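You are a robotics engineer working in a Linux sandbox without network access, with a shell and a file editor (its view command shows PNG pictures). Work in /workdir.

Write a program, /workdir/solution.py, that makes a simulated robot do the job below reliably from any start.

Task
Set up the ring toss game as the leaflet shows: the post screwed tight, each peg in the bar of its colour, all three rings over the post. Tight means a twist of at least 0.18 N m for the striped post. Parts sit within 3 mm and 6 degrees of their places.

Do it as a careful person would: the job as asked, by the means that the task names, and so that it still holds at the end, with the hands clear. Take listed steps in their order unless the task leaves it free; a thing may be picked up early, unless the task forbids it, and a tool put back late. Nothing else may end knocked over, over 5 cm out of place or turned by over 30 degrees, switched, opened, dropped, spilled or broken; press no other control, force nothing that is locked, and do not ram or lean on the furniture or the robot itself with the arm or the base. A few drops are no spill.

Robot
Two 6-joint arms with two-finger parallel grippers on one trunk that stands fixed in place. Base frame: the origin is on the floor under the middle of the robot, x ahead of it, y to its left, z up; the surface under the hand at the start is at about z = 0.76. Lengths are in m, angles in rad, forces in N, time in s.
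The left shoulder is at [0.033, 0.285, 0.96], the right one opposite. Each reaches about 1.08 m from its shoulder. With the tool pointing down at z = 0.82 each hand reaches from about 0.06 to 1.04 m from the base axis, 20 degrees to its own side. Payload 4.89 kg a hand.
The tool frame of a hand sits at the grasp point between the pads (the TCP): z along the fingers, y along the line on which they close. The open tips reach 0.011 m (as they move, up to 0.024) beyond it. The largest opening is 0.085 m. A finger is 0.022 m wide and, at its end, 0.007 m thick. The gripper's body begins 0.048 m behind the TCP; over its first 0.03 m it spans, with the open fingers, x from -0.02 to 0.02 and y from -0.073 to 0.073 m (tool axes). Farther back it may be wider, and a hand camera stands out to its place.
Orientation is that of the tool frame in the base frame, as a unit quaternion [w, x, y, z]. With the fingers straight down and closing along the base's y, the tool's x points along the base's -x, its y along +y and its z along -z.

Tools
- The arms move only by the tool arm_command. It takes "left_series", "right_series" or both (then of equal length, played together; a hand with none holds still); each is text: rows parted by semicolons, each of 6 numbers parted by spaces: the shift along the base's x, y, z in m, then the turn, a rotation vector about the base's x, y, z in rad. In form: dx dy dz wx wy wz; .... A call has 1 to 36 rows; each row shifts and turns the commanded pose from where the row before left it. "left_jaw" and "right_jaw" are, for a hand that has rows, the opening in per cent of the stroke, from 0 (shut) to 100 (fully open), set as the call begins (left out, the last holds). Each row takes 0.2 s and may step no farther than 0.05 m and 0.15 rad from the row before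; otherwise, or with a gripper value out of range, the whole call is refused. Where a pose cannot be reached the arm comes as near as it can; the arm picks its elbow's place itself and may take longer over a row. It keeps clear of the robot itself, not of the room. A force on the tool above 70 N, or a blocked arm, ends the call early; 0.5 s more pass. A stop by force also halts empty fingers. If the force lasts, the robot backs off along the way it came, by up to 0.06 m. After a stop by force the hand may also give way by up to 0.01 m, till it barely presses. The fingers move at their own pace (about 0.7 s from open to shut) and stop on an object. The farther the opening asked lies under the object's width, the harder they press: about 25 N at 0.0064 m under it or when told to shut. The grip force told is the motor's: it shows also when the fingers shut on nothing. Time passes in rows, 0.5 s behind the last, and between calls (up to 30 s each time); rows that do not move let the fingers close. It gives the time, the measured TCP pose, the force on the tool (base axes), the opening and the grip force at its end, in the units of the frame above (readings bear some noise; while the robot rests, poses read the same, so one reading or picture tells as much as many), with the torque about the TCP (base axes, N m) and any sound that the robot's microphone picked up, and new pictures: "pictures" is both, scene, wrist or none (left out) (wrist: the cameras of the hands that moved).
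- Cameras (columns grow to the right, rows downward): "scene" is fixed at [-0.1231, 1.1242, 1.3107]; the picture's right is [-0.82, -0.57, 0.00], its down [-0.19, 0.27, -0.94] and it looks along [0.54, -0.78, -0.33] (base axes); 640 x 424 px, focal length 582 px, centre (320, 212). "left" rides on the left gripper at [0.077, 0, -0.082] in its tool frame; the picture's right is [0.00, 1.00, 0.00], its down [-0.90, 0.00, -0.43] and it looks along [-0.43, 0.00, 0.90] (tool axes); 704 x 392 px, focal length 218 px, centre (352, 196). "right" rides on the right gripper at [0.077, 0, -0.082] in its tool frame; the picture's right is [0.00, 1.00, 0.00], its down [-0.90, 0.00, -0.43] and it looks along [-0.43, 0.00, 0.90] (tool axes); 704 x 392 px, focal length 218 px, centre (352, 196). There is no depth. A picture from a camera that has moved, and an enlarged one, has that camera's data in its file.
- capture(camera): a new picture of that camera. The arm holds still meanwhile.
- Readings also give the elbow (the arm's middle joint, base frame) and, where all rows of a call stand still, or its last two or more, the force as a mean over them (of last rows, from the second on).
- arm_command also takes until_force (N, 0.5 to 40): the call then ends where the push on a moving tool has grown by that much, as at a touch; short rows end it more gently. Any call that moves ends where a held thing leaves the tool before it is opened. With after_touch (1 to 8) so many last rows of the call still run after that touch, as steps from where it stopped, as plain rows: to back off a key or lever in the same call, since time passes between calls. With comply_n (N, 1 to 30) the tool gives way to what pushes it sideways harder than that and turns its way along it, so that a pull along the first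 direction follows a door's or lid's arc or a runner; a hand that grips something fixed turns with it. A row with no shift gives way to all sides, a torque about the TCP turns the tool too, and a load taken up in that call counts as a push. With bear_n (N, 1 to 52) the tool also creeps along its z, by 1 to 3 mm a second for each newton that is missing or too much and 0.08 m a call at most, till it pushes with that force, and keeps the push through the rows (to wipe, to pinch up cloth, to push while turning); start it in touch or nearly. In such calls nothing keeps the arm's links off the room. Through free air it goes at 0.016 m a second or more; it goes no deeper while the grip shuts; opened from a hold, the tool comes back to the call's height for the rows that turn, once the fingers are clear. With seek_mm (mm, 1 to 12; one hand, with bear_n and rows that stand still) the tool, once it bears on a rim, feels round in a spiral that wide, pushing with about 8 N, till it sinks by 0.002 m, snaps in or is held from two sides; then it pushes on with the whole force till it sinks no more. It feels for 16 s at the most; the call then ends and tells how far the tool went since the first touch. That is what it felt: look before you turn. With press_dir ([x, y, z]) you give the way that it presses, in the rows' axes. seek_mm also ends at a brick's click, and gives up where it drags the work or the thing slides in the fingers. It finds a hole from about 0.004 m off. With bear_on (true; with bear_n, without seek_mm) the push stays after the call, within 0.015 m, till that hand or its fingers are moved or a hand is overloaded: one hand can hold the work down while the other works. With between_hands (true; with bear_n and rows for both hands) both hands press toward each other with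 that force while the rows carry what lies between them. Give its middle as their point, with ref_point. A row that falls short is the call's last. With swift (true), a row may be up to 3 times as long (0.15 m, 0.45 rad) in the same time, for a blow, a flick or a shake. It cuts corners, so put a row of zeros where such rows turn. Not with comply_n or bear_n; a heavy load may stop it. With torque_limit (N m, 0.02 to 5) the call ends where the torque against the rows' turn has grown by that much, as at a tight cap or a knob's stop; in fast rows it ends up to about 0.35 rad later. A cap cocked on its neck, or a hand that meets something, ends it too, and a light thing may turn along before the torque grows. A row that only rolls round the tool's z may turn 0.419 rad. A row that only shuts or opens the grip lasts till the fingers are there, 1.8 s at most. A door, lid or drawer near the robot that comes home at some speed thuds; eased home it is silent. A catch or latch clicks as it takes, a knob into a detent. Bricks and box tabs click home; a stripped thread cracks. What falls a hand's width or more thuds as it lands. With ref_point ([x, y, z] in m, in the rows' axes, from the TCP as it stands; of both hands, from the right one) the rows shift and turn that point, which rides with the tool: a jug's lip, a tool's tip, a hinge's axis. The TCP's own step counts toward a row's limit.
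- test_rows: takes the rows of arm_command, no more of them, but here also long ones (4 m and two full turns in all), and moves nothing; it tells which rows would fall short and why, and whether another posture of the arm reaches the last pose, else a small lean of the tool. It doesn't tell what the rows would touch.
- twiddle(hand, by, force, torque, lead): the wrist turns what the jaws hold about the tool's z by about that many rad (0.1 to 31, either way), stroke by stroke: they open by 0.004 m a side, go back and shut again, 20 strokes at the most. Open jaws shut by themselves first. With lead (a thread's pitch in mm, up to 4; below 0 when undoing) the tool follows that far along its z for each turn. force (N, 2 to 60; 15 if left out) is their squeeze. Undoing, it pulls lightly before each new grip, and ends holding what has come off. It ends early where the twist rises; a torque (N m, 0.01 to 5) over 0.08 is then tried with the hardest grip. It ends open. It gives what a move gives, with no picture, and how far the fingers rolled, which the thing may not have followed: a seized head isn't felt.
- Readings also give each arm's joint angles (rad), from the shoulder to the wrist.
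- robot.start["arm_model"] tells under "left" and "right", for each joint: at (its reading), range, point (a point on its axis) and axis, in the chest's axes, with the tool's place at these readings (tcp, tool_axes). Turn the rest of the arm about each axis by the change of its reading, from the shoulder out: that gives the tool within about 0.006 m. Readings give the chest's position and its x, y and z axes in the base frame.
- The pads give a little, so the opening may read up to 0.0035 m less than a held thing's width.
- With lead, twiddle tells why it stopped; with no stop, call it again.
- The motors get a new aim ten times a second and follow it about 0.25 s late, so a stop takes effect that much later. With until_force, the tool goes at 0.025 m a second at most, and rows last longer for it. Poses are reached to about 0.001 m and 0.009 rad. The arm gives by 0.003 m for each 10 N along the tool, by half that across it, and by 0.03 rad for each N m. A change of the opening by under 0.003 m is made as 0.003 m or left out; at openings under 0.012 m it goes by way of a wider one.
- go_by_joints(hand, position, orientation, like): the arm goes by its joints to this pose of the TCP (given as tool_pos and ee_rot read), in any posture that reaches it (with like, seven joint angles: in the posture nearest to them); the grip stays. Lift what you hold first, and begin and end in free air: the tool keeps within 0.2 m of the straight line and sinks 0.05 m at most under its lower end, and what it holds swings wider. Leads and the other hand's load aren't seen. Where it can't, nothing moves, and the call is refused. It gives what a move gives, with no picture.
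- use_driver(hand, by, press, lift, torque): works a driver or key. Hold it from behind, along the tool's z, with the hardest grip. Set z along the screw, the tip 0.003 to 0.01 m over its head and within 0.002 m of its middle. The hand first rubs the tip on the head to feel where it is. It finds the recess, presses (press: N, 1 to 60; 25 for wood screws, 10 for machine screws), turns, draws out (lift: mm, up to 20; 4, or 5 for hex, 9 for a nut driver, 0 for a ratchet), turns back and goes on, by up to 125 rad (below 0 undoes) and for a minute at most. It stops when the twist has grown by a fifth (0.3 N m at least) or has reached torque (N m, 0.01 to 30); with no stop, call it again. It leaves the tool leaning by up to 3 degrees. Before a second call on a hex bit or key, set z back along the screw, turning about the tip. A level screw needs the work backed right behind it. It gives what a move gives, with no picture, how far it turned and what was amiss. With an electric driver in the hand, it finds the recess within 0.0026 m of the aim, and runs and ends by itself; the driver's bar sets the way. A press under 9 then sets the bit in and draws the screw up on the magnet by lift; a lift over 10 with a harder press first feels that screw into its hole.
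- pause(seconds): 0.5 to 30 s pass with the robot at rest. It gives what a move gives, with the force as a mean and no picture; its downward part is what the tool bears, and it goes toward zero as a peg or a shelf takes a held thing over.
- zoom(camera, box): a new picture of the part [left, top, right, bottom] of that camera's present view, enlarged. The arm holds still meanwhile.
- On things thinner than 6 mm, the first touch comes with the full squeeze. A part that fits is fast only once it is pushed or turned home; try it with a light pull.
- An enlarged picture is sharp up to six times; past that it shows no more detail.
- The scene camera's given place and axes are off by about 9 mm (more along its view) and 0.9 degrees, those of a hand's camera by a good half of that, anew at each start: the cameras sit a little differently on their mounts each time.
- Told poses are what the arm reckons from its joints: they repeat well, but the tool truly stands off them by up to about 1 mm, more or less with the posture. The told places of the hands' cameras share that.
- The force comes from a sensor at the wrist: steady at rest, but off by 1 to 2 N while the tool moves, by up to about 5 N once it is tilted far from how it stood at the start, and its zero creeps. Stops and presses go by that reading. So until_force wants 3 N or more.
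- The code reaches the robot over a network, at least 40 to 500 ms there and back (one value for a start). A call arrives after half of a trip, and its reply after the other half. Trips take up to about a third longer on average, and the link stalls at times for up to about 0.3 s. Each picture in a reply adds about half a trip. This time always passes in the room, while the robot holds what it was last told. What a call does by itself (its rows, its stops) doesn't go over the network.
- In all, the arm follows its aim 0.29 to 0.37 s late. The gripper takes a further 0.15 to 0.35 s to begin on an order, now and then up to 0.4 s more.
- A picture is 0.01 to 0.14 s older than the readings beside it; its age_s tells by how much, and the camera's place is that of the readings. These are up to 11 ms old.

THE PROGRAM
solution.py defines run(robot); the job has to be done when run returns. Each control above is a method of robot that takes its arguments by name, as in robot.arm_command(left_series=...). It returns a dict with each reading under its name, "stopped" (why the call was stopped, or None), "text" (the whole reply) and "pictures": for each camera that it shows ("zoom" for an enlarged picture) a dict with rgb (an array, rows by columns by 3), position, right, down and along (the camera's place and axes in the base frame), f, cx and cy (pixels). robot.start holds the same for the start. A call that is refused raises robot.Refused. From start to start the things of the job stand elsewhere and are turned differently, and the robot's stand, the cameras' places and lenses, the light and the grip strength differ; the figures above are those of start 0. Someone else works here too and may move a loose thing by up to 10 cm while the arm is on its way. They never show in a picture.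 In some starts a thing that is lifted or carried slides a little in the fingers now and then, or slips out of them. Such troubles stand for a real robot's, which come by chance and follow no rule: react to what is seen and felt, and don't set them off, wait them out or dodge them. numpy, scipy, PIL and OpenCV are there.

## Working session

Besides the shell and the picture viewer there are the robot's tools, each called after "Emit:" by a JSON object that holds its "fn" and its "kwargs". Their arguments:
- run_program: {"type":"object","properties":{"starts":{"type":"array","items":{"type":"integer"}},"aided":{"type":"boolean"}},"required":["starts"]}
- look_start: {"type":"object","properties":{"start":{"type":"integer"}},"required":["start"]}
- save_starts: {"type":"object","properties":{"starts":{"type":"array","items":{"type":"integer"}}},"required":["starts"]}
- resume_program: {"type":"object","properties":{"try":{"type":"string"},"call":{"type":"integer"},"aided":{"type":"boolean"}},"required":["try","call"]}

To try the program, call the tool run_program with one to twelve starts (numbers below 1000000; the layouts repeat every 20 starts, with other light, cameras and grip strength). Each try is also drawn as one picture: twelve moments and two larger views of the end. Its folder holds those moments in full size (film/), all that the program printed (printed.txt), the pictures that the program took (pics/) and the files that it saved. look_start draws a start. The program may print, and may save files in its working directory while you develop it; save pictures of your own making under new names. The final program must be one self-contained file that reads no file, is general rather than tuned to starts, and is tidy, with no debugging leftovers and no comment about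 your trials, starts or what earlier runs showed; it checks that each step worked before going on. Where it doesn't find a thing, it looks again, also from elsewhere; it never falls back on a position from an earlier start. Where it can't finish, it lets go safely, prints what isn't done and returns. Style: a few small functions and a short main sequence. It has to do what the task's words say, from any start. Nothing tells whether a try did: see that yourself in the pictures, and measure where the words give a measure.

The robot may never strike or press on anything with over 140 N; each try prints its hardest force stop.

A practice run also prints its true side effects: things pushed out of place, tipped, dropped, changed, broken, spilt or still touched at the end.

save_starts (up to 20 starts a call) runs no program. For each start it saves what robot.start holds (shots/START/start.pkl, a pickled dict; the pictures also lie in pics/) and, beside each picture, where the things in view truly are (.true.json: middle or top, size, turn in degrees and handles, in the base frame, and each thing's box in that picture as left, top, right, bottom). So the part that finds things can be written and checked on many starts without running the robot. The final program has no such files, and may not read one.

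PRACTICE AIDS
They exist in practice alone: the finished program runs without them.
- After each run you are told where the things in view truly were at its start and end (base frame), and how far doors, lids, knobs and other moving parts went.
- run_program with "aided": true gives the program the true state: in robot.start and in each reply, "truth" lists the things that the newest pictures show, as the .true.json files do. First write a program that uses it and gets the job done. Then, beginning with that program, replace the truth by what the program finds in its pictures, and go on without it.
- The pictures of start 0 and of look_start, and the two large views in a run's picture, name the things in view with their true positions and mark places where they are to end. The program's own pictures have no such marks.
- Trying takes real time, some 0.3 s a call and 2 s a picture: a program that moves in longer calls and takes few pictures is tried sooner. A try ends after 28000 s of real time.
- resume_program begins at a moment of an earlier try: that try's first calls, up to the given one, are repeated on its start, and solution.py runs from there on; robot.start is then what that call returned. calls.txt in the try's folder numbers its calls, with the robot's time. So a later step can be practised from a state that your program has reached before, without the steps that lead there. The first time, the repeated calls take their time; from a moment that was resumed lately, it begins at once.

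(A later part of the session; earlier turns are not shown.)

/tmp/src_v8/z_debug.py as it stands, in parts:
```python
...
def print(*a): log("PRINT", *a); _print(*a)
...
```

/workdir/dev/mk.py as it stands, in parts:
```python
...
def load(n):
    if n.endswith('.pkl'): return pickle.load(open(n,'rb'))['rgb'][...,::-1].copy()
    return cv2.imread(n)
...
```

Emit:
{"fn": "run_program", "kwargs": {"starts": [1405,1522,1643,1764,1886,1907,2009,2130,2255,2379,2492,2613]}}

```text
start 1405: the program ran to its end; ended at 886 s after 336 calls; force stops 0; side effects: none; picture: runs/035_start1405/film.png
truly, at the start (base frame, m): yellow base bar middle [0.747, -0.027, 0.777], turned -91.0 degrees; red cross bar middle [0.739, 0.296, 0.78], turned -48.0 degrees; red peg middle [0.675, -0.224, 0.818], turned -89.0 degrees; yellow peg middle [0.676, -0.29, 0.818], turned -89.0 degrees; yellow peg middle [0.676, -0.356, 0.818], turned -89.0 degrees; red peg middle [0.677, -0.422, 0.818], turned -89.0 degrees; lifebuoy ring middle [0.803, 0.371, 0.777], turned -90.0 degrees; lifebuoy ring middle [0.799, -0.238, 0.777], turned 125.0 degrees; lifebuoy ring middle [0.775, -0.432, 0.777], turned -6.0 degrees; striped post middle [0.673, 0.226, 0.828], turned -90.0 degrees; peg board middle [0.761, -0.322, 0.774], turned -89.0 degrees; bar board middle [0.739, 0.296, 0.771], turned -90.0 degrees
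truly, at the end (base frame, m): yellow base bar middle [0.749, -0.025, 0.778], turned -91.0 degrees; red cross bar middle [0.749, -0.025, 0.771], turned 45.0 degrees; red peg middle [0.66, -0.114, 0.811], turned -89.0 degrees; yellow peg middle [0.661, 0.065, 0.812], turned -134.0 degrees; yellow peg middle [0.837, -0.115, 0.812], turned -135.0 degrees; red peg middle [0.839, 0.064, 0.811], turned -84.0 degrees; lifebuoy ring middle [0.749, -0.026, 0.808], turned -120.0 degrees; lifebuoy ring middle [0.749, -0.026, 0.791], turned 151.0 degrees; lifebuoy ring middle [0.75, -0.026, 0.825], turned 1.0 degrees; striped post middle [0.749, -0.025, 0.841], turned -141.0 degrees; bar board middle [0.739, 0.296, 0.771], turned -90.0 degrees; peg board middle [0.761, -0.322, 0.774], turned -89.0 degrees; side plate middle [0.73, -0.74, 0.77], turned -90.0 degrees; wrapped whale biscuit middle [0.947, 0.547, 0.813], turned -54.0 degrees; striped menu card middle [0.977, -0.454, 0.799], turned -121.0 degrees; side plate middle [0.73, 0.74, 0.77], turned -90.0 degrees
A step failed: something is in the left hand's way.
The game is set up.

start 1522: the program ran to its end; ended at 888 s after 343 calls; force stops 0; side effects: none; picture: runs/035_start1522/film.png
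truly, at the start (base frame, m): yellow base bar middle [0.71, -0.083, 0.777], turned -91.0 degrees; red cross bar middle [0.694, 0.231, 0.78], turned -51.0 degrees; red peg middle [0.614, -0.272, 0.818], turned -91.0 degrees; yellow peg middle [0.613, -0.338, 0.818], turned -91.0 degrees; yellow peg middle [0.611, -0.404, 0.818], turned -91.0 degrees; red peg middle [0.61, -0.47, 0.818], turned -91.0 degrees; lifebuoy ring middle [0.763, 0.302, 0.777], turned -93.0 degrees; lifebuoy ring middle [0.763, -0.339, 0.777], turned 69.0 degrees; lifebuoy ring middle [0.763, -0.485, 0.777], turned -179.0 degrees; striped post middle [0.624, 0.165, 0.828], turned -93.0 degrees; peg board middle [0.697, -0.373, 0.774], turned -91.0 degrees; bar board middle [0.694, 0.231, 0.771], turned -93.0 degrees
truly, at the end (base frame, m): yellow base bar middle [0.711, -0.081, 0.778], turned -93.0 degrees; red cross bar middle [0.711, -0.081, 0.771], turned 43.0 degrees; red peg middle [0.619, -0.167, 0.811], turned -95.0 degrees; yellow peg middle [0.627, 0.012, 0.812], turned -46.0 degrees; yellow peg middle [0.796, -0.175, 0.812], turned -49.0 degrees; red peg middle [0.804, 0.004, 0.811], turned -93.0 degrees; lifebuoy ring middle [0.71, -0.081, 0.808], turned -128.0 degrees; lifebuoy ring middle [0.712, -0.081, 0.791], turned 90.0 degrees; lifebuoy ring middle [0.712, -0.081, 0.825], turned -176.0 degrees; striped post middle [0.711, -0.081, 0.841], turned -154.0 degrees; peg board middle [0.697, -0.373, 0.774], turned -91.0 degrees; bar board middle [0.694, 0.231, 0.771], turned -93.0 degrees; side plate middle [0.68, -0.79, 0.77], turned -90.0 degrees; wrapped whale biscuit middle [0.897, 0.497, 0.813], turned -54.0 degrees; striped menu card middle [0.927, -0.504, 0.799],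 turned -121.0 degrees; wrapped lifebuoy biscuit middle [0.944, -0.637, 0.831], turned -119.0 degrees
A step failed: the ring was not where it had been.
The game is set up.

start 1643: the program ran to its end; ended at 900 s after 329 calls; force stops 0; side effects: none; picture: runs/035_start1643/film.png
truly, at the start (base frame, m): yellow base bar middle [0.732, -0.024, 0.777], turned 81.0 degrees; red cross bar middle [0.748, 0.306, 0.78], turned -45.0 degrees; red peg middle [0.672, -0.234, 0.818], turned -93.0 degrees; yellow peg middle [0.668, -0.3, 0.818], turned -93.0 degrees; yellow peg middle [0.665, -0.366, 0.818], turned -93.0 degrees; red peg middle [0.661, -0.432, 0.818], turned -93.0 degrees; lifebuoy ring middle [0.808, 0.385, 0.777], turned -87.0 degrees; lifebuoy ring middle [0.795, -0.274, 0.777], turned -73.0 degrees; lifebuoy ring middle [0.772, -0.447, 0.777], turned 23.0 degrees; striped post middle [0.686, 0.233, 0.828], turned -87.0 degrees; peg board middle [0.751, -0.337, 0.774], turned -93.0 degrees; bar board middle [0.748, 0.306, 0.771], turned -87.0 degrees
truly, at the end (base frame, m): yellow base bar middle [0.732, -0.024, 0.778], turned 82.0 degrees; red cross bar middle [0.732, -0.024, 0.771], turned 37.0 degrees; red peg middle [0.632, -0.101, 0.811], turned -94.0 degrees; yellow peg middle [0.657, 0.077, 0.812], turned -139.0 degrees; yellow peg middle [0.807, -0.126, 0.812], turned -131.0 degrees; red peg middle [0.832, 0.052, 0.811], turned -92.0 degrees; lifebuoy ring middle [0.732, -0.024, 0.808], turned -127.0 degrees; lifebuoy ring middle [0.733, -0.025, 0.791], turned -55.0 degrees; lifebuoy ring middle [0.732, -0.025, 0.825], turned 24.0 degrees; striped post middle [0.732, -0.024, 0.841], turned -143.0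 degrees; peg board middle [0.751, -0.337, 0.774], turned -93.0 degrees; bar board middle [0.748, 0.306, 0.771], turned -87.0 degrees; side plate middle [0.73, -0.74, 0.77], turned -90.0 degrees; wrapped whale biscuit middle [0.947, 0.547, 0.813], turned -54.0 degrees; side plate middle [0.73, 0.74, 0.77], turned -90.0 degrees; wrapped whale biscuit middle [0.949, 0.548, 0.795], turned -56.0 degrees
The game is set up.

start 1764: the program ran to its end; ended at 884 s after 328 calls; force stops 0; side effects: none; picture: runs/035_start1764/film.png
truly, at the start (base frame, m): yellow base bar middle [0.776, 0.024, 0.777], turned -94.0 degrees; red cross bar middle [0.756, 0.313, 0.78], turned -47.0 degrees; red peg middle [0.669, -0.205, 0.818], turned -89.0 degrees; yellow peg middle [0.67, -0.271, 0.818], turned -89.0 degrees; yellow peg middle [0.67, -0.337, 0.818], turned -89.0 degrees; red peg middle [0.671, -0.403, 0.818], turned -89.0 degrees; lifebuoy ring middle [0.819, 0.388, 0.777], turned -89.0 degrees; lifebuoy ring middle [0.794, -0.275, 0.777], turned 155.0 degrees; lifebuoy ring middle [0.774, -0.401, 0.777], turned -176.0 degrees; striped post middle [0.691, 0.242, 0.828], turned -89.0 degrees; peg board middle [0.755, -0.303, 0.774], turned -89.0 degrees; striped menu card middle [0.977, -0.454, 0.799], turned -121.0 degrees; wrapped whale biscuit middle [1.054, -0.485, 0.831], turned -119.0 degrees; wrapped lifebuoy biscuit middle [0.994, -0.587, 0.831], turned -119.0 degrees; wrapped whale biscuit middle [1.054, -0.485, 0.813], turned -119.0 degrees; wrapped lifebuoy biscuit middle [0.995, -0.586, 0.813], turned -122.0 degrees
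truly, at the end (base frame, m): yellow base bar middle [0.774, 0.025, 0.778], turned -95.0 degrees; red cross bar middle [0.774, 0.025, 0.771], turned 41.0 degrees; red peg middle [0.679, -0.058, 0.811], turned -92.0 degrees; yellow peg middle [0.693, 0.121, 0.812], turned -42.0 degrees; yellow peg middle [0.855, -0.072, 0.812], turned -144.0 degrees; red peg middle [0.869, 0.107, 0.811], turned -137.0 degrees; lifebuoy ring middle [0.775, 0.026, 0.808], turned -123.0 degrees; lifebuoy ring middle [0.775, 0.024, 0.791], turned -175.0 degrees; lifebuoy ring middle [0.775, 0.024, 0.825], turned -175.0 degrees; striped post middle [0.774, 0.025, 0.841], turned -147.0 degrees; peg board middle [0.755, -0.303, 0.774], turned -89.0 degrees; bar board middle [0.756, 0.313, 0.771], turned -89.0 degrees; wrapped whale biscuit middle [0.947, 0.547, 0.813], turned -54.0 degrees; side plate middle [0.73, 0.74, 0.77], turned -90.0 degrees; wrapped whale biscuit middle [0.95, 0.547, 0.795], turned -56.0 degrees; wrapped lifebuoy biscuit middle [0.95, 0.548, 0.777], turned -57.0 degrees
The game is set up.

start 1886: the program ran to its end; ended at 817 s after 305 calls; force stops 0; side effects: none; picture: runs/035_start1886/film.png
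truly, at the start (base frame, m): yellow base bar middle [0.618, -0.014, 0.777], turned -83.0 degrees; red cross bar middle [0.61, 0.322, 0.78], turned -47.0 degrees; red peg middle [0.533, -0.233, 0.818], turned -93.0 degrees; yellow peg middle [0.53, -0.299, 0.818], turned -93.0 degrees; yellow peg middle [0.526, -0.365, 0.818], turned -93.0 degrees; red peg middle [0.523, -0.431, 0.818], turned -93.0 degrees; lifebuoy ring middle [0.673, 0.397, 0.777], turned -89.0 degrees; lifebuoy ring middle [0.617, -0.23, 0.777], turned 161.0 degrees; lifebuoy ring middle [0.641, -0.42, 0.777], turned -138.0 degrees; striped post middle [0.545, 0.251, 0.828], turned -89.0 degrees; peg board middle [0.613, -0.336, 0.774], turned -93.0 degrees; bar board middle [0.61, 0.322, 0.771], turned -89.0 degrees; striped menu card middle [0.827, -0.454, 0.799], turned -121.0 degrees; wrapped lifebuoy biscuit middle [0.844, -0.587, 0.831], turned -119.0 degrees; wrapped lifebuoy biscuit middle [0.845, -0.586, 0.813], turned -122.0 degrees; wrapped sailboat biscuit middle [0.845, -0.587, 0.795], turned -123.0 degrees
truly, at the end (base frame, m): yellow base bar middle [0.617, -0.013, 0.778], turned -85.0 degrees; red cross bar middle [0.617, -0.013, 0.771], turned 51.0 degrees; red peg middle [0.539, -0.111, 0.811], turned -93.0 degrees; yellow peg middle [0.52, 0.068, 0.812], turned -51.0 degrees; yellow peg middle [0.714, -0.093, 0.812], turned -139.0 degrees; red peg middle [0.696, 0.085, 0.811], turned -95.0 degrees; lifebuoy ring middle [0.617, -0.013, 0.825], turned -79.0 degrees; lifebuoy ring middle [0.617, -0.013, 0.791], turned 168.0 degrees; lifebuoy ring middle [0.617, -0.013, 0.808], turned -99.0 degrees; striped post middle [0.617, -0.013, 0.841], turned -137.0 degrees;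 peg board middle [0.613, -0.336, 0.774], turned -93.0 degrees; bar board middle [0.61, 0.322, 0.771], turned -89.0 degrees; wrapped whale biscuit middle [0.797, 0.547, 0.813], turned -54.0 degrees; side plate middle [0.58, -0.74, 0.77], turned -90.0 degrees; wrapped whale biscuit middle [0.8, 0.547, 0.795], turned -56.0 degrees; striped menu card middle [0.827, -0.454, 0.799], turned -121.0 degrees
The game is set up.

start 1907: the program ran to its end; ended at 861 s after 303 calls; force stops 0; side effects: none; picture: runs/035_start1907/film.png
truly, at the start (base frame, m): yellow base bar middle [0.605, -0.025, 0.777], turned -91.0 degrees; red cross bar middle [0.597, 0.324, 0.78], turned -45.0 degrees; red peg middle [0.519, -0.208, 0.818], turned -91.0 degrees; yellow peg middle [0.518, -0.274, 0.818], turned -91.0 degrees; yellow peg middle [0.516, -0.34, 0.818], turned -91.0 degrees; red peg middle [0.515, -0.406, 0.818], turned -91.0 degrees; lifebuoy ring middle [0.656, 0.403, 0.777], turned -87.0 degrees; lifebuoy ring middle [0.663, -0.299, 0.777], turned 121.0 degrees; lifebuoy ring middle [0.633, -0.438, 0.777], turned -163.0 degrees; striped post middle [0.535, 0.25, 0.828], turned -87.0 degrees; peg board middle [0.602, -0.309, 0.774], turned -91.0 degrees; bar board middle [0.597, 0.324, 0.771], turned -87.0 degrees; ring toss leaflet middle [0.87, -0.02, 0.893], turned -90.0 degrees; striped menu card middle [0.827, -0.454, 0.799], turned -121.0 degrees
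truly, at the end (base frame, m): yellow base bar middle [0.602, -0.024, 0.778], turned -91.0 degrees; red cross bar middle [0.602, -0.024, 0.771], turned 45.0 degrees; red peg middle [0.514, -0.114, 0.811], turned -93.0 degrees; yellow peg middle [0.514, 0.066, 0.812], turned -46.0 degrees; yellow peg middle [0.69, -0.114, 0.812], turned -46.0 degrees; red peg middle [0.69, 0.065, 0.811], turned -92.0 degrees; lifebuoy ring middle [0.603, -0.024, 0.825], turned -83.0 degrees; lifebuoy ring middle [0.603, -0.024, 0.791], turned 140.0 degrees; lifebuoy ring middle [0.603, -0.025, 0.808], turned -130.0 degrees; striped post middle [0.602, -0.024, 0.841], turned -137.0 degrees; bar board middle [0.597, 0.324, 0.771], turned -87.0 degrees; peg board middle [0.602, -0.309, 0.774], turned -91.0 degrees; side plate middle [0.58, -0.74, 0.77], turned -90.0 degrees; wrapped whale biscuit middle [0.797, 0.547, 0.813], turned -54.0 degrees; wrapped whale biscuit middle [0.8, 0.547, 0.795], turned -56.0 degrees; striped menu card middle [0.827, -0.454, 0.799], turned -121.0 degrees
The game is set up.

start 2009: the program ran to its end; ended at 929 s after 345 calls; force stops 0; side effects: none; picture: runs/035_start2009/film.png
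truly, at the start (base frame, m): yellow base bar middle [0.71, 0.003, 0.777], turned -102.0 degrees; red cross bar middle [0.712, 0.315, 0.78], turned -48.0 degrees; red peg middle [0.624, -0.23, 0.818], turned -96.0 degrees; yellow peg middle [0.618, -0.296, 0.818], turned -96.0 degrees; yellow peg middle [0.612, -0.361, 0.818], turned -96.0 degrees; red peg middle [0.605, -0.427, 0.818], turned -96.0 degrees; lifebuoy ring middle [0.776, 0.39, 0.777], turned -90.0 degrees; lifebuoy ring middle [0.71, -0.259, 0.777], turned -167.0 degrees; lifebuoy ring middle [0.714, -0.447, 0.777], turned 134.0 degrees; striped post middle [0.646, 0.245, 0.828], turned -90.0 degrees; peg board middle [0.699, -0.337, 0.774], turned -96.0 degrees; bar board middle [0.712, 0.315, 0.771], turned -90.0 degrees; striped menu card middle [0.927, -0.454, 0.799], turned -121.0 degrees
truly, at the end (base frame, m): yellow base bar middle [0.707, 0.005, 0.778], turned -103.0 degrees; red cross bar middle [0.707, 0.005, 0.771], turned 33.0 degrees; red peg middle [0.602, -0.064, 0.811], turned -102.0 degrees; yellow peg middle [0.64, 0.111, 0.812], turned -132.0 degrees; yellow peg middle [0.775, -0.102, 0.812], turned -132.0 degrees; red peg middle [0.813, 0.073, 0.811], turned -92.0 degrees; lifebuoy ring middle [0.707, 0.005, 0.808], turned -59.0 degrees; lifebuoy ring middle [0.708, 0.004, 0.791], turned 170.0 degrees; lifebuoy ring middle [0.708, 0.006, 0.825], turned 120.0 degrees; striped post middle [0.707, 0.005, 0.841], turned -140.0 degrees; peg board middle [0.699, -0.337, 0.774], turned -96.0 degrees; bar board middle [0.712, 0.315, 0.771], turned -90.0 degrees; wrapped whale biscuit middle [0.897, 0.547, 0.813], turned -54.0 degrees; side plate middle [0.68, 0.74, 0.77], turned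 -90.0 degrees; side plate middle [0.68, -0.74, 0.77], turned -90.0 degrees; striped menu card middle [0.927, -0.454, 0.799], turned -121.0 degrees
A step failed: the ring slipped out of the fingers.
The game is set up.

start 2130: the program ran to its end; ended at 927 s after 329 calls; force stops 0; side effects: none; picture: runs/035_start2130/film.png
truly, at the start (base frame, m): yellow base bar middle [0.747, -0.073, 0.777], turned -88.0 degrees; red cross bar middle [0.751, 0.212, 0.78], turned -51.0 degrees; red peg middle [0.658, -0.362, 0.818], turned -84.0 degrees; yellow peg middle [0.664, -0.428, 0.818], turned -84.0 degrees; yellow peg middle [0.671, -0.494, 0.818], turned -84.0 degrees; red peg middle [0.678, -0.559, 0.818], turned -84.0 degrees; lifebuoy ring middle [0.819, 0.283, 0.777], turned -93.0 degrees; lifebuoy ring middle [0.809, -0.357, 0.777], turned -135.0 degrees; lifebuoy ring middle [0.794, -0.5, 0.777], turned 127.0 degrees; striped post middle [0.681, 0.145, 0.828], turned -93.0 degrees; peg board middle [0.752, -0.452, 0.774], turned -84.0 degrees; striped menu card middle [0.977, -0.554, 0.799], turned -121.0 degrees
truly, at the end (base frame, m): yellow base bar middle [0.746, -0.071, 0.778], turned -90.0 degrees; red cross bar middle [0.746, -0.071, 0.771], turned 46.0 degrees; red peg middle [0.659, -0.162, 0.811], turned -82.0 degrees; yellow peg middle [0.656, 0.018, 0.812], turned -46.0 degrees; yellow peg middle [0.836, -0.159, 0.812], turned -46.0 degrees; red peg middle [0.833, 0.02, 0.811], turned -83.0 degrees; lifebuoy ring middle [0.747, -0.07, 0.808], turned -128.0 degrees; lifebuoy ring middle [0.747, -0.073, 0.791], turned -138.0 degrees; lifebuoy ring middle [0.745, -0.072, 0.825], turned 121.0 degrees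; striped post middle [0.746, -0.071, 0.841], turned -146.0 degrees; peg board middle [0.752, -0.452, 0.774], turned -84.0 degrees; bar board middle [0.751, 0.212, 0.771], turned -93.0 degrees; side plate middle [0.73, 0.64, 0.77], turned -90.0 degrees; striped menu card middle [0.977, -0.554, 0.799], turned -121.0 degrees; side plate middle [0.73, -0.84, 0.77], turned -90.0 degrees
A step failed: something is in the right hand's way.
The game is set up.

start 2255: the program ran to its end; ended at 874 s after 305 calls; force stops 0; side effects: none; picture: runs/035_start2255/film.png
truly, at the start (base frame, m): yellow base bar middle [0.656, -0.021, 0.777], turned -90.0 degrees; red cross bar middle [0.647, 0.275, 0.78], turned -51.0 degrees; red peg middle [0.561, -0.285, 0.818], turned -88.0 degrees; yellow peg middle [0.564, -0.351, 0.818], turned -88.0 degrees; yellow peg middle [0.566, -0.417, 0.818], turned -88.0 degrees; red peg middle [0.568, -0.483, 0.818], turned -88.0 degrees; lifebuoy ring middle [0.714, 0.346, 0.777], turned -93.0 degrees; lifebuoy ring middle [0.713, -0.262, 0.777], turned 97.0 degrees; lifebuoy ring middle [0.681, -0.401, 0.777], turned 81.0 degrees; striped post middle [0.577, 0.208, 0.828], turned -93.0 degrees; peg board middle [0.65, -0.381, 0.774], turned -88.0 degrees; bar board middle [0.647, 0.275, 0.771], turned -93.0 degrees; striped menu card middle [0.877, -0.504, 0.799], turned -121.0 degrees; wrapped lifebuoy biscuit middle [0.894, -0.637, 0.831], turned -119.0 degrees; wrapped whale biscuit middle [0.954, -0.535, 0.831], turned -119.0 degrees; wrapped lifebuoy biscuit middle [0.895, -0.636, 0.813], turned -122.0 degrees
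truly, at the end (base frame, m): yellow base bar middle [0.655, -0.022, 0.778], turned -92.0 degrees; red cross bar middle [0.655, -0.022, 0.771], turned 44.0 degrees; red peg middle [0.565, -0.109, 0.811], turned -88.0 degrees; yellow peg middle [0.569, 0.07, 0.812], turned -135.0 degrees; yellow peg middle [0.742, -0.114, 0.812], turned -52.0 degrees; red peg middle [0.746, 0.066, 0.811], turned -89.0 degrees; lifebuoy ring middle [0.655, -0.021, 0.808], turned -129.0 degrees; lifebuoy ring middle [0.655, -0.022, 0.791], turned 118.0 degrees; lifebuoy ring middle [0.655, -0.023, 0.825], turned 83.0 degrees; striped post middle [0.655, -0.022, 0.841], turned -138.0 degrees; peg board middle [0.65, -0.381, 0.774], turned -88.0 degrees; bar board middle [0.647, 0.275, 0.771], turned -93.0 degrees; wrapped whale biscuit middle [0.847, 0.497, 0.813], turned -54.0 degrees; side plate middle [0.63, 0.69, 0.77], turned -90.0 degrees; striped menu card middle [0.877, -0.504, 0.799], turned -121.0 degrees; side plate middle [0.63, -0.79, 0.77], turned -90.0 degrees
The game is set up.

start 2379: the program ran to its end; ended at 904 s after 322 calls; force stops 0; side effects: none; picture: runs/035_start2379/film.png
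truly, at the start (base frame, m): yellow base bar middle [0.732, 0.042, 0.777], turned -87.0 degrees; red cross bar middle [0.694, 0.323, 0.78], turned -46.0 degrees; red peg middle [0.62, -0.196, 0.818], turned -87.0 degrees; yellow peg middle [0.624, -0.262, 0.818], turned -87.0 degrees; yellow peg middle [0.627, -0.328, 0.818], turned -87.0 degrees; red peg middle [0.63, -0.393, 0.818], turned -87.0 degrees; lifebuoy ring middle [0.756, 0.4, 0.777], turned -88.0 degrees; lifebuoy ring middle [0.742, -0.175, 0.777], turned 37.0 degrees; lifebuoy ring middle [0.731, -0.364, 0.777], turned -35.0 degrees; striped post middle [0.63, 0.251, 0.828], turned -88.0 degrees; peg board middle [0.71, -0.291, 0.774], turned -87.0 degrees; bar board middle [0.694, 0.323, 0.771], turned -88.0 degrees
truly, at the end (base frame, m): yellow base bar middle [0.731, 0.04, 0.778], turned -88.0 degrees; red cross bar middle [0.731, 0.04, 0.771], turned 47.0 degrees; red peg middle [0.646, -0.053, 0.811], turned -86.0 degrees; yellow peg middle [0.64, 0.127, 0.812], turned -40.0 degrees; yellow peg middle [0.823, -0.047, 0.812], turned -39.0 degrees; red peg middle [0.816, 0.133, 0.811], turned -64.0 degrees; lifebuoy ring middle [0.731, 0.04, 0.808], turned -118.0 degrees; lifebuoy ring middle [0.731, 0.04, 0.791], turned 26.0 degrees; lifebuoy ring middle [0.731, 0.04, 0.825], turned -34.0 degrees; striped post middle [0.731, 0.04, 0.841], turned -147.0 degrees; peg board middle [0.71, -0.291, 0.774], turned -87.0 degrees; bar board middle [0.694, 0.323, 0.771], turned -88.0 degrees; wrapped whale biscuit middle [0.898, 0.597, 0.813], turned -54.0 degrees; striped menu card middle [0.927, -0.404, 0.799], turned -121.0 degrees; side plate middle [0.68, -0.69, 0.77], turned -90.0 degrees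; wrapped lifebuoy biscuit middle [0.944, -0.537, 0.831], turned -119.0 degrees
The game is set up.

start 2492: the program ran to its end; ended at 916 s after 346 calls; force stops 0; side effects: none; picture: runs/035_start2492/film.png
truly, at the start (base frame, m): yellow base bar middle [0.764, 0.054, 0.777], turned -88.0 degrees; red cross bar middle [0.762, 0.365, 0.78], turned -48.0 degrees; red peg middle [0.682, -0.177, 0.818], turned -96.0 degrees; yellow peg middle [0.675, -0.242, 0.818], turned -96.0 degrees; yellow peg middle [0.668, -0.308, 0.818], turned -96.0 degrees; red peg middle [0.661, -0.373, 0.818], turned -96.0 degrees; lifebuoy ring middle [0.826, 0.44, 0.777], turned -90.0 degrees; lifebuoy ring middle [0.789, -0.185, 0.777], turned 35.0 degrees; lifebuoy ring middle [0.783, -0.378, 0.777], turned -62.0 degrees; striped post middle [0.696, 0.295, 0.828], turned -90.0 degrees; peg board middle [0.756, -0.284, 0.774], turned -96.0 degrees; bar board middle [0.762, 0.365, 0.771], turned -90.0 degrees
truly, at the end (base frame, m): yellow base bar middle [0.762, 0.054, 0.778], turned -88.0 degrees; red cross bar middle [0.762, 0.054, 0.771], turned 48.0 degrees; red peg middle [0.678, -0.039, 0.811], turned -94.0 degrees; yellow peg middle [0.67, 0.141, 0.812], turned -130.0 degrees; yellow peg middle [0.854, -0.032, 0.812], turned -161.0 degrees; red peg middle [0.847, 0.148, 0.811], turned -177.0 degrees; lifebuoy ring middle [0.762, 0.055, 0.808], turned -117.0 degrees; lifebuoy ring middle [0.762, 0.054, 0.791], turned 55.0 degrees; lifebuoy ring middle [0.762, 0.054, 0.825], turned -63.0 degrees; striped post middle [0.762, 0.054, 0.841], turned -147.0 degrees; peg board middle [0.756, -0.284, 0.774], turned -96.0 degrees; bar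 board middle [0.762, 0.365, 0.771], turned -90.0 degrees; wrapped whale biscuit middle [0.948, 0.597, 0.813], turned -54.0 degrees; side plate middle [0.73, 0.79, 0.77], turned -90.0 degrees; side plate middle [0.73, -0.69, 0.77], turned -90.0 degrees; striped menu card middle [0.977, -0.404, 0.799], turned -121.0 degrees
A step failed: the ring slipped out of the fingers.
The game is set up.

start 2613: the program ran to its end; ended at 847 s after 300 calls; force stops 0; side effects: none; picture: runs/035_start2613/film.png
truly, at the start (base frame, m): yellow base bar middle [0.692, -0.047, 0.777], turned -91.0 degrees; red cross bar middle [0.698, 0.241, 0.78], turned -47.0 degrees; red peg middle [0.615, -0.272, 0.818], turned -89.0 degrees; yellow peg middle [0.617, -0.338, 0.818], turned -89.0 degrees; yellow peg middle [0.619, -0.404, 0.818], turned -89.0 degrees; red peg middle [0.62, -0.47, 0.818], turned -89.0 degrees; lifebuoy ring middle [0.761, 0.317, 0.777], turned -89.0 degrees; lifebuoy ring middle [0.748, -0.27, 0.777], turned 107.0 degrees; lifebuoy ring middle [0.772, -0.451, 0.777], turned -29.0 degrees; striped post middle [0.634, 0.169, 0.828], turned -89.0 degrees; peg board middle [0.703, -0.369, 0.774], turned -89.0 degrees; bar board middle [0.698, 0.241, 0.771], turned -89.0 degrees; striped menu card middle [0.927, -0.504, 0.799], turned -121.0 degrees
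truly, at the end (base frame, m): yellow base bar middle [0.692, -0.048, 0.778], turned -93.0 degrees; red cross bar middle [0.692, -0.048, 0.771], turned 42.0 degrees; red peg middle [0.599, -0.133, 0.811], turned -90.0 degrees; yellow peg middle [0.609, 0.046, 0.812], turned -45.0 degrees; yellow peg middle [0.776, -0.143, 0.812], turned -46.0 degrees; red peg middle [0.785, 0.037, 0.811], turned -92.0 degrees; lifebuoy ring middle [0.691, -0.047, 0.808], turned -124.0 degrees; lifebuoy ring middle [0.693, -0.048, 0.791], turned 123.0 degrees; lifebuoy ring middle [0.692, -0.049, 0.825], turned -33.0 degrees; striped post middle [0.692, -0.048, 0.841], turned -152.0 degrees; peg board middle [0.703, -0.369, 0.774], turned -89.0 degrees; bar board middle [0.698, 0.241, 0.771], turned -89.0 degrees; wrapped whale biscuit middle [0.897, 0.497, 0.813], turned -54.0 degrees; side plate middle [0.68, 0.69, 0.77], turned -90.0 degrees; side plate middle [0.68, -0.79, 0.77], turned -90.0 degrees; striped menu card middle [0.927, -0.504, 0.799], turned -121.0 degrees
The game is set up.
```

View /workdir/runs/035_start1405/film.png

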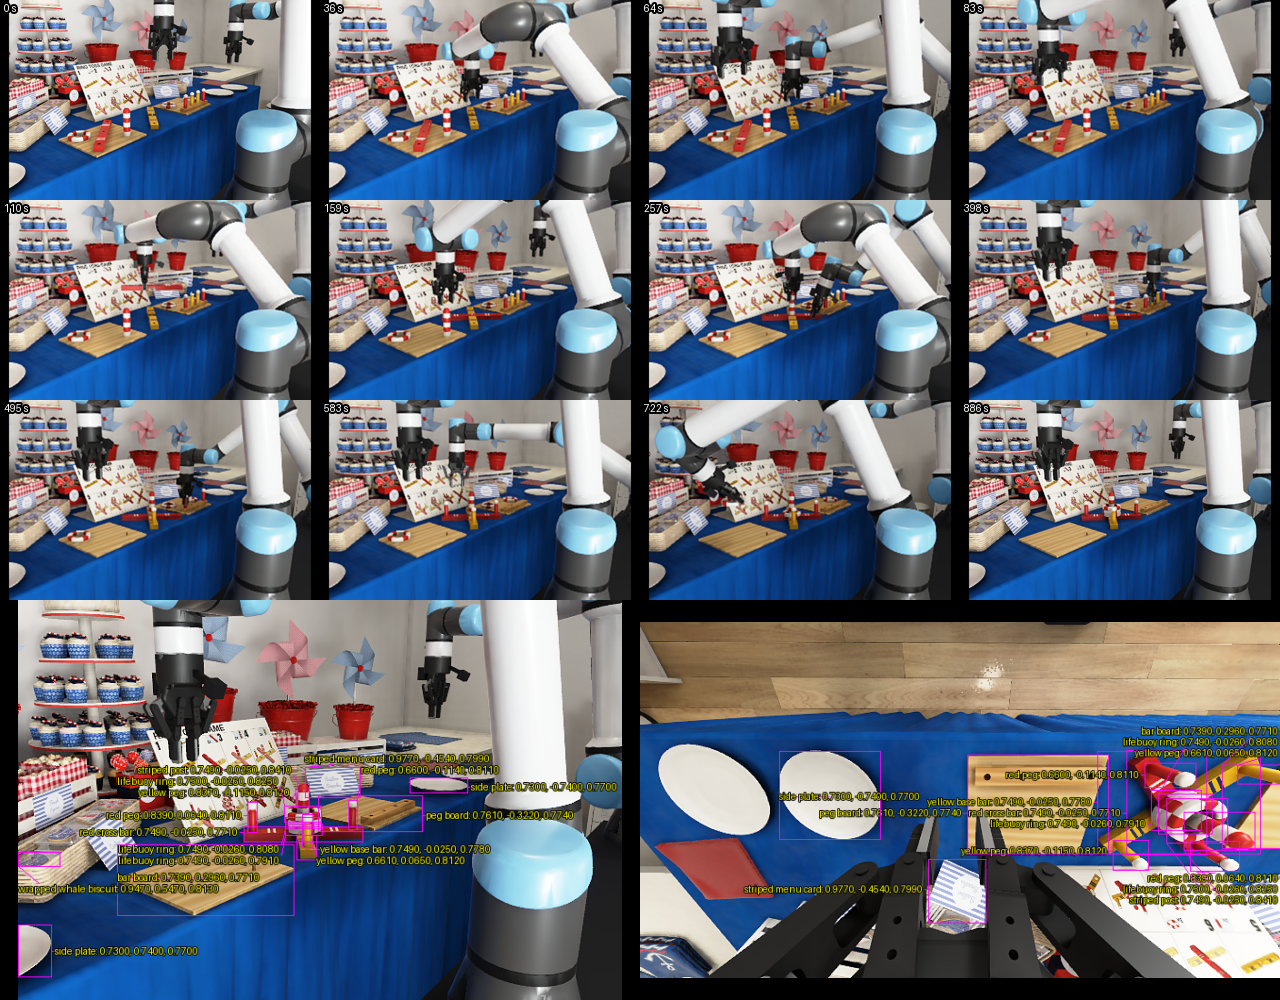

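```bash
cd /workdir; python3 - <<'E'
import cv2,numpy as np,json,glob
# the retry's survey shows as two full pictures taken with the fingers wide open, late in the try
for s in (1405,2130):
    d=f'/workdir/runs/035_start{s}'
    fs=sorted(glob.glob(d+'/pics/*_zoom.png'))
    calls=[l.split() for l in open(d+'/calls.txt') if 'zoom' in l]
    J=[json.load(open(f[:-3]+'json')) for f in fs]
    idx=[i for i in range(14,len(J)-1) if all(abs(J[k]['f']-J[12]['f'])<3 or J[k]['f']<230 for k in (i,i+1)) and all(abs(J[k]['position'][2]-1.091)<0.004 for k in (i,i+1))]
    print(s,[(i,calls[i][:2]) for i in idx])
    i=idx[0]; ims=[]
    for k in range(i-5,i+3):
        im=cv2.resize(cv2.imread(fs[k]),(400,223)); cv2.putText(im,f"{s} call {calls[k][0]} {calls[k][1]}s",(4,16),0,0.5,(0,255,0),2); ims.append(im)
    cv2.imwrite(f'/tmp/m{s}.png',np.vstack([np.hstack(ims[:4]),np.hstack(ims[4:])]))
    c=int(calls[i][0]); print([l.strip() for l in open(d+'/calls.txt')][c-10:c])
cv2.imwrite('/tmp/m.png',np.vstack([cv2.imread(f'/tmp/m{s}.png') for s in (1405,2130)]))
E
```

```text
1405 [(75, ['251', '689.6'])]
['242 669.2 s arm_command', '243 669.3 s zoom', '244 674.8 s arm_command', '245 677.3 s arm_command', '246 677.4 s zoom', '247 680.8 s arm_command', '248 682.7 s arm_command', '249 684.4 s arm_command', '250 689.5 s arm_command', '251 689.6 s zoom']
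2130 [(64, ['210', '631.2'])]
['201 609.0 s arm_command', '202 609.2 s zoom', '203 615.1 s arm_command', '204 617.8 s arm_command', '205 618.1 s zoom', '206 621.7 s arm_command', '207 623.8 s arm_command', '208 625.7 s arm_command', '209 631.0 s arm_command', '210 631.2 s zoom']
```

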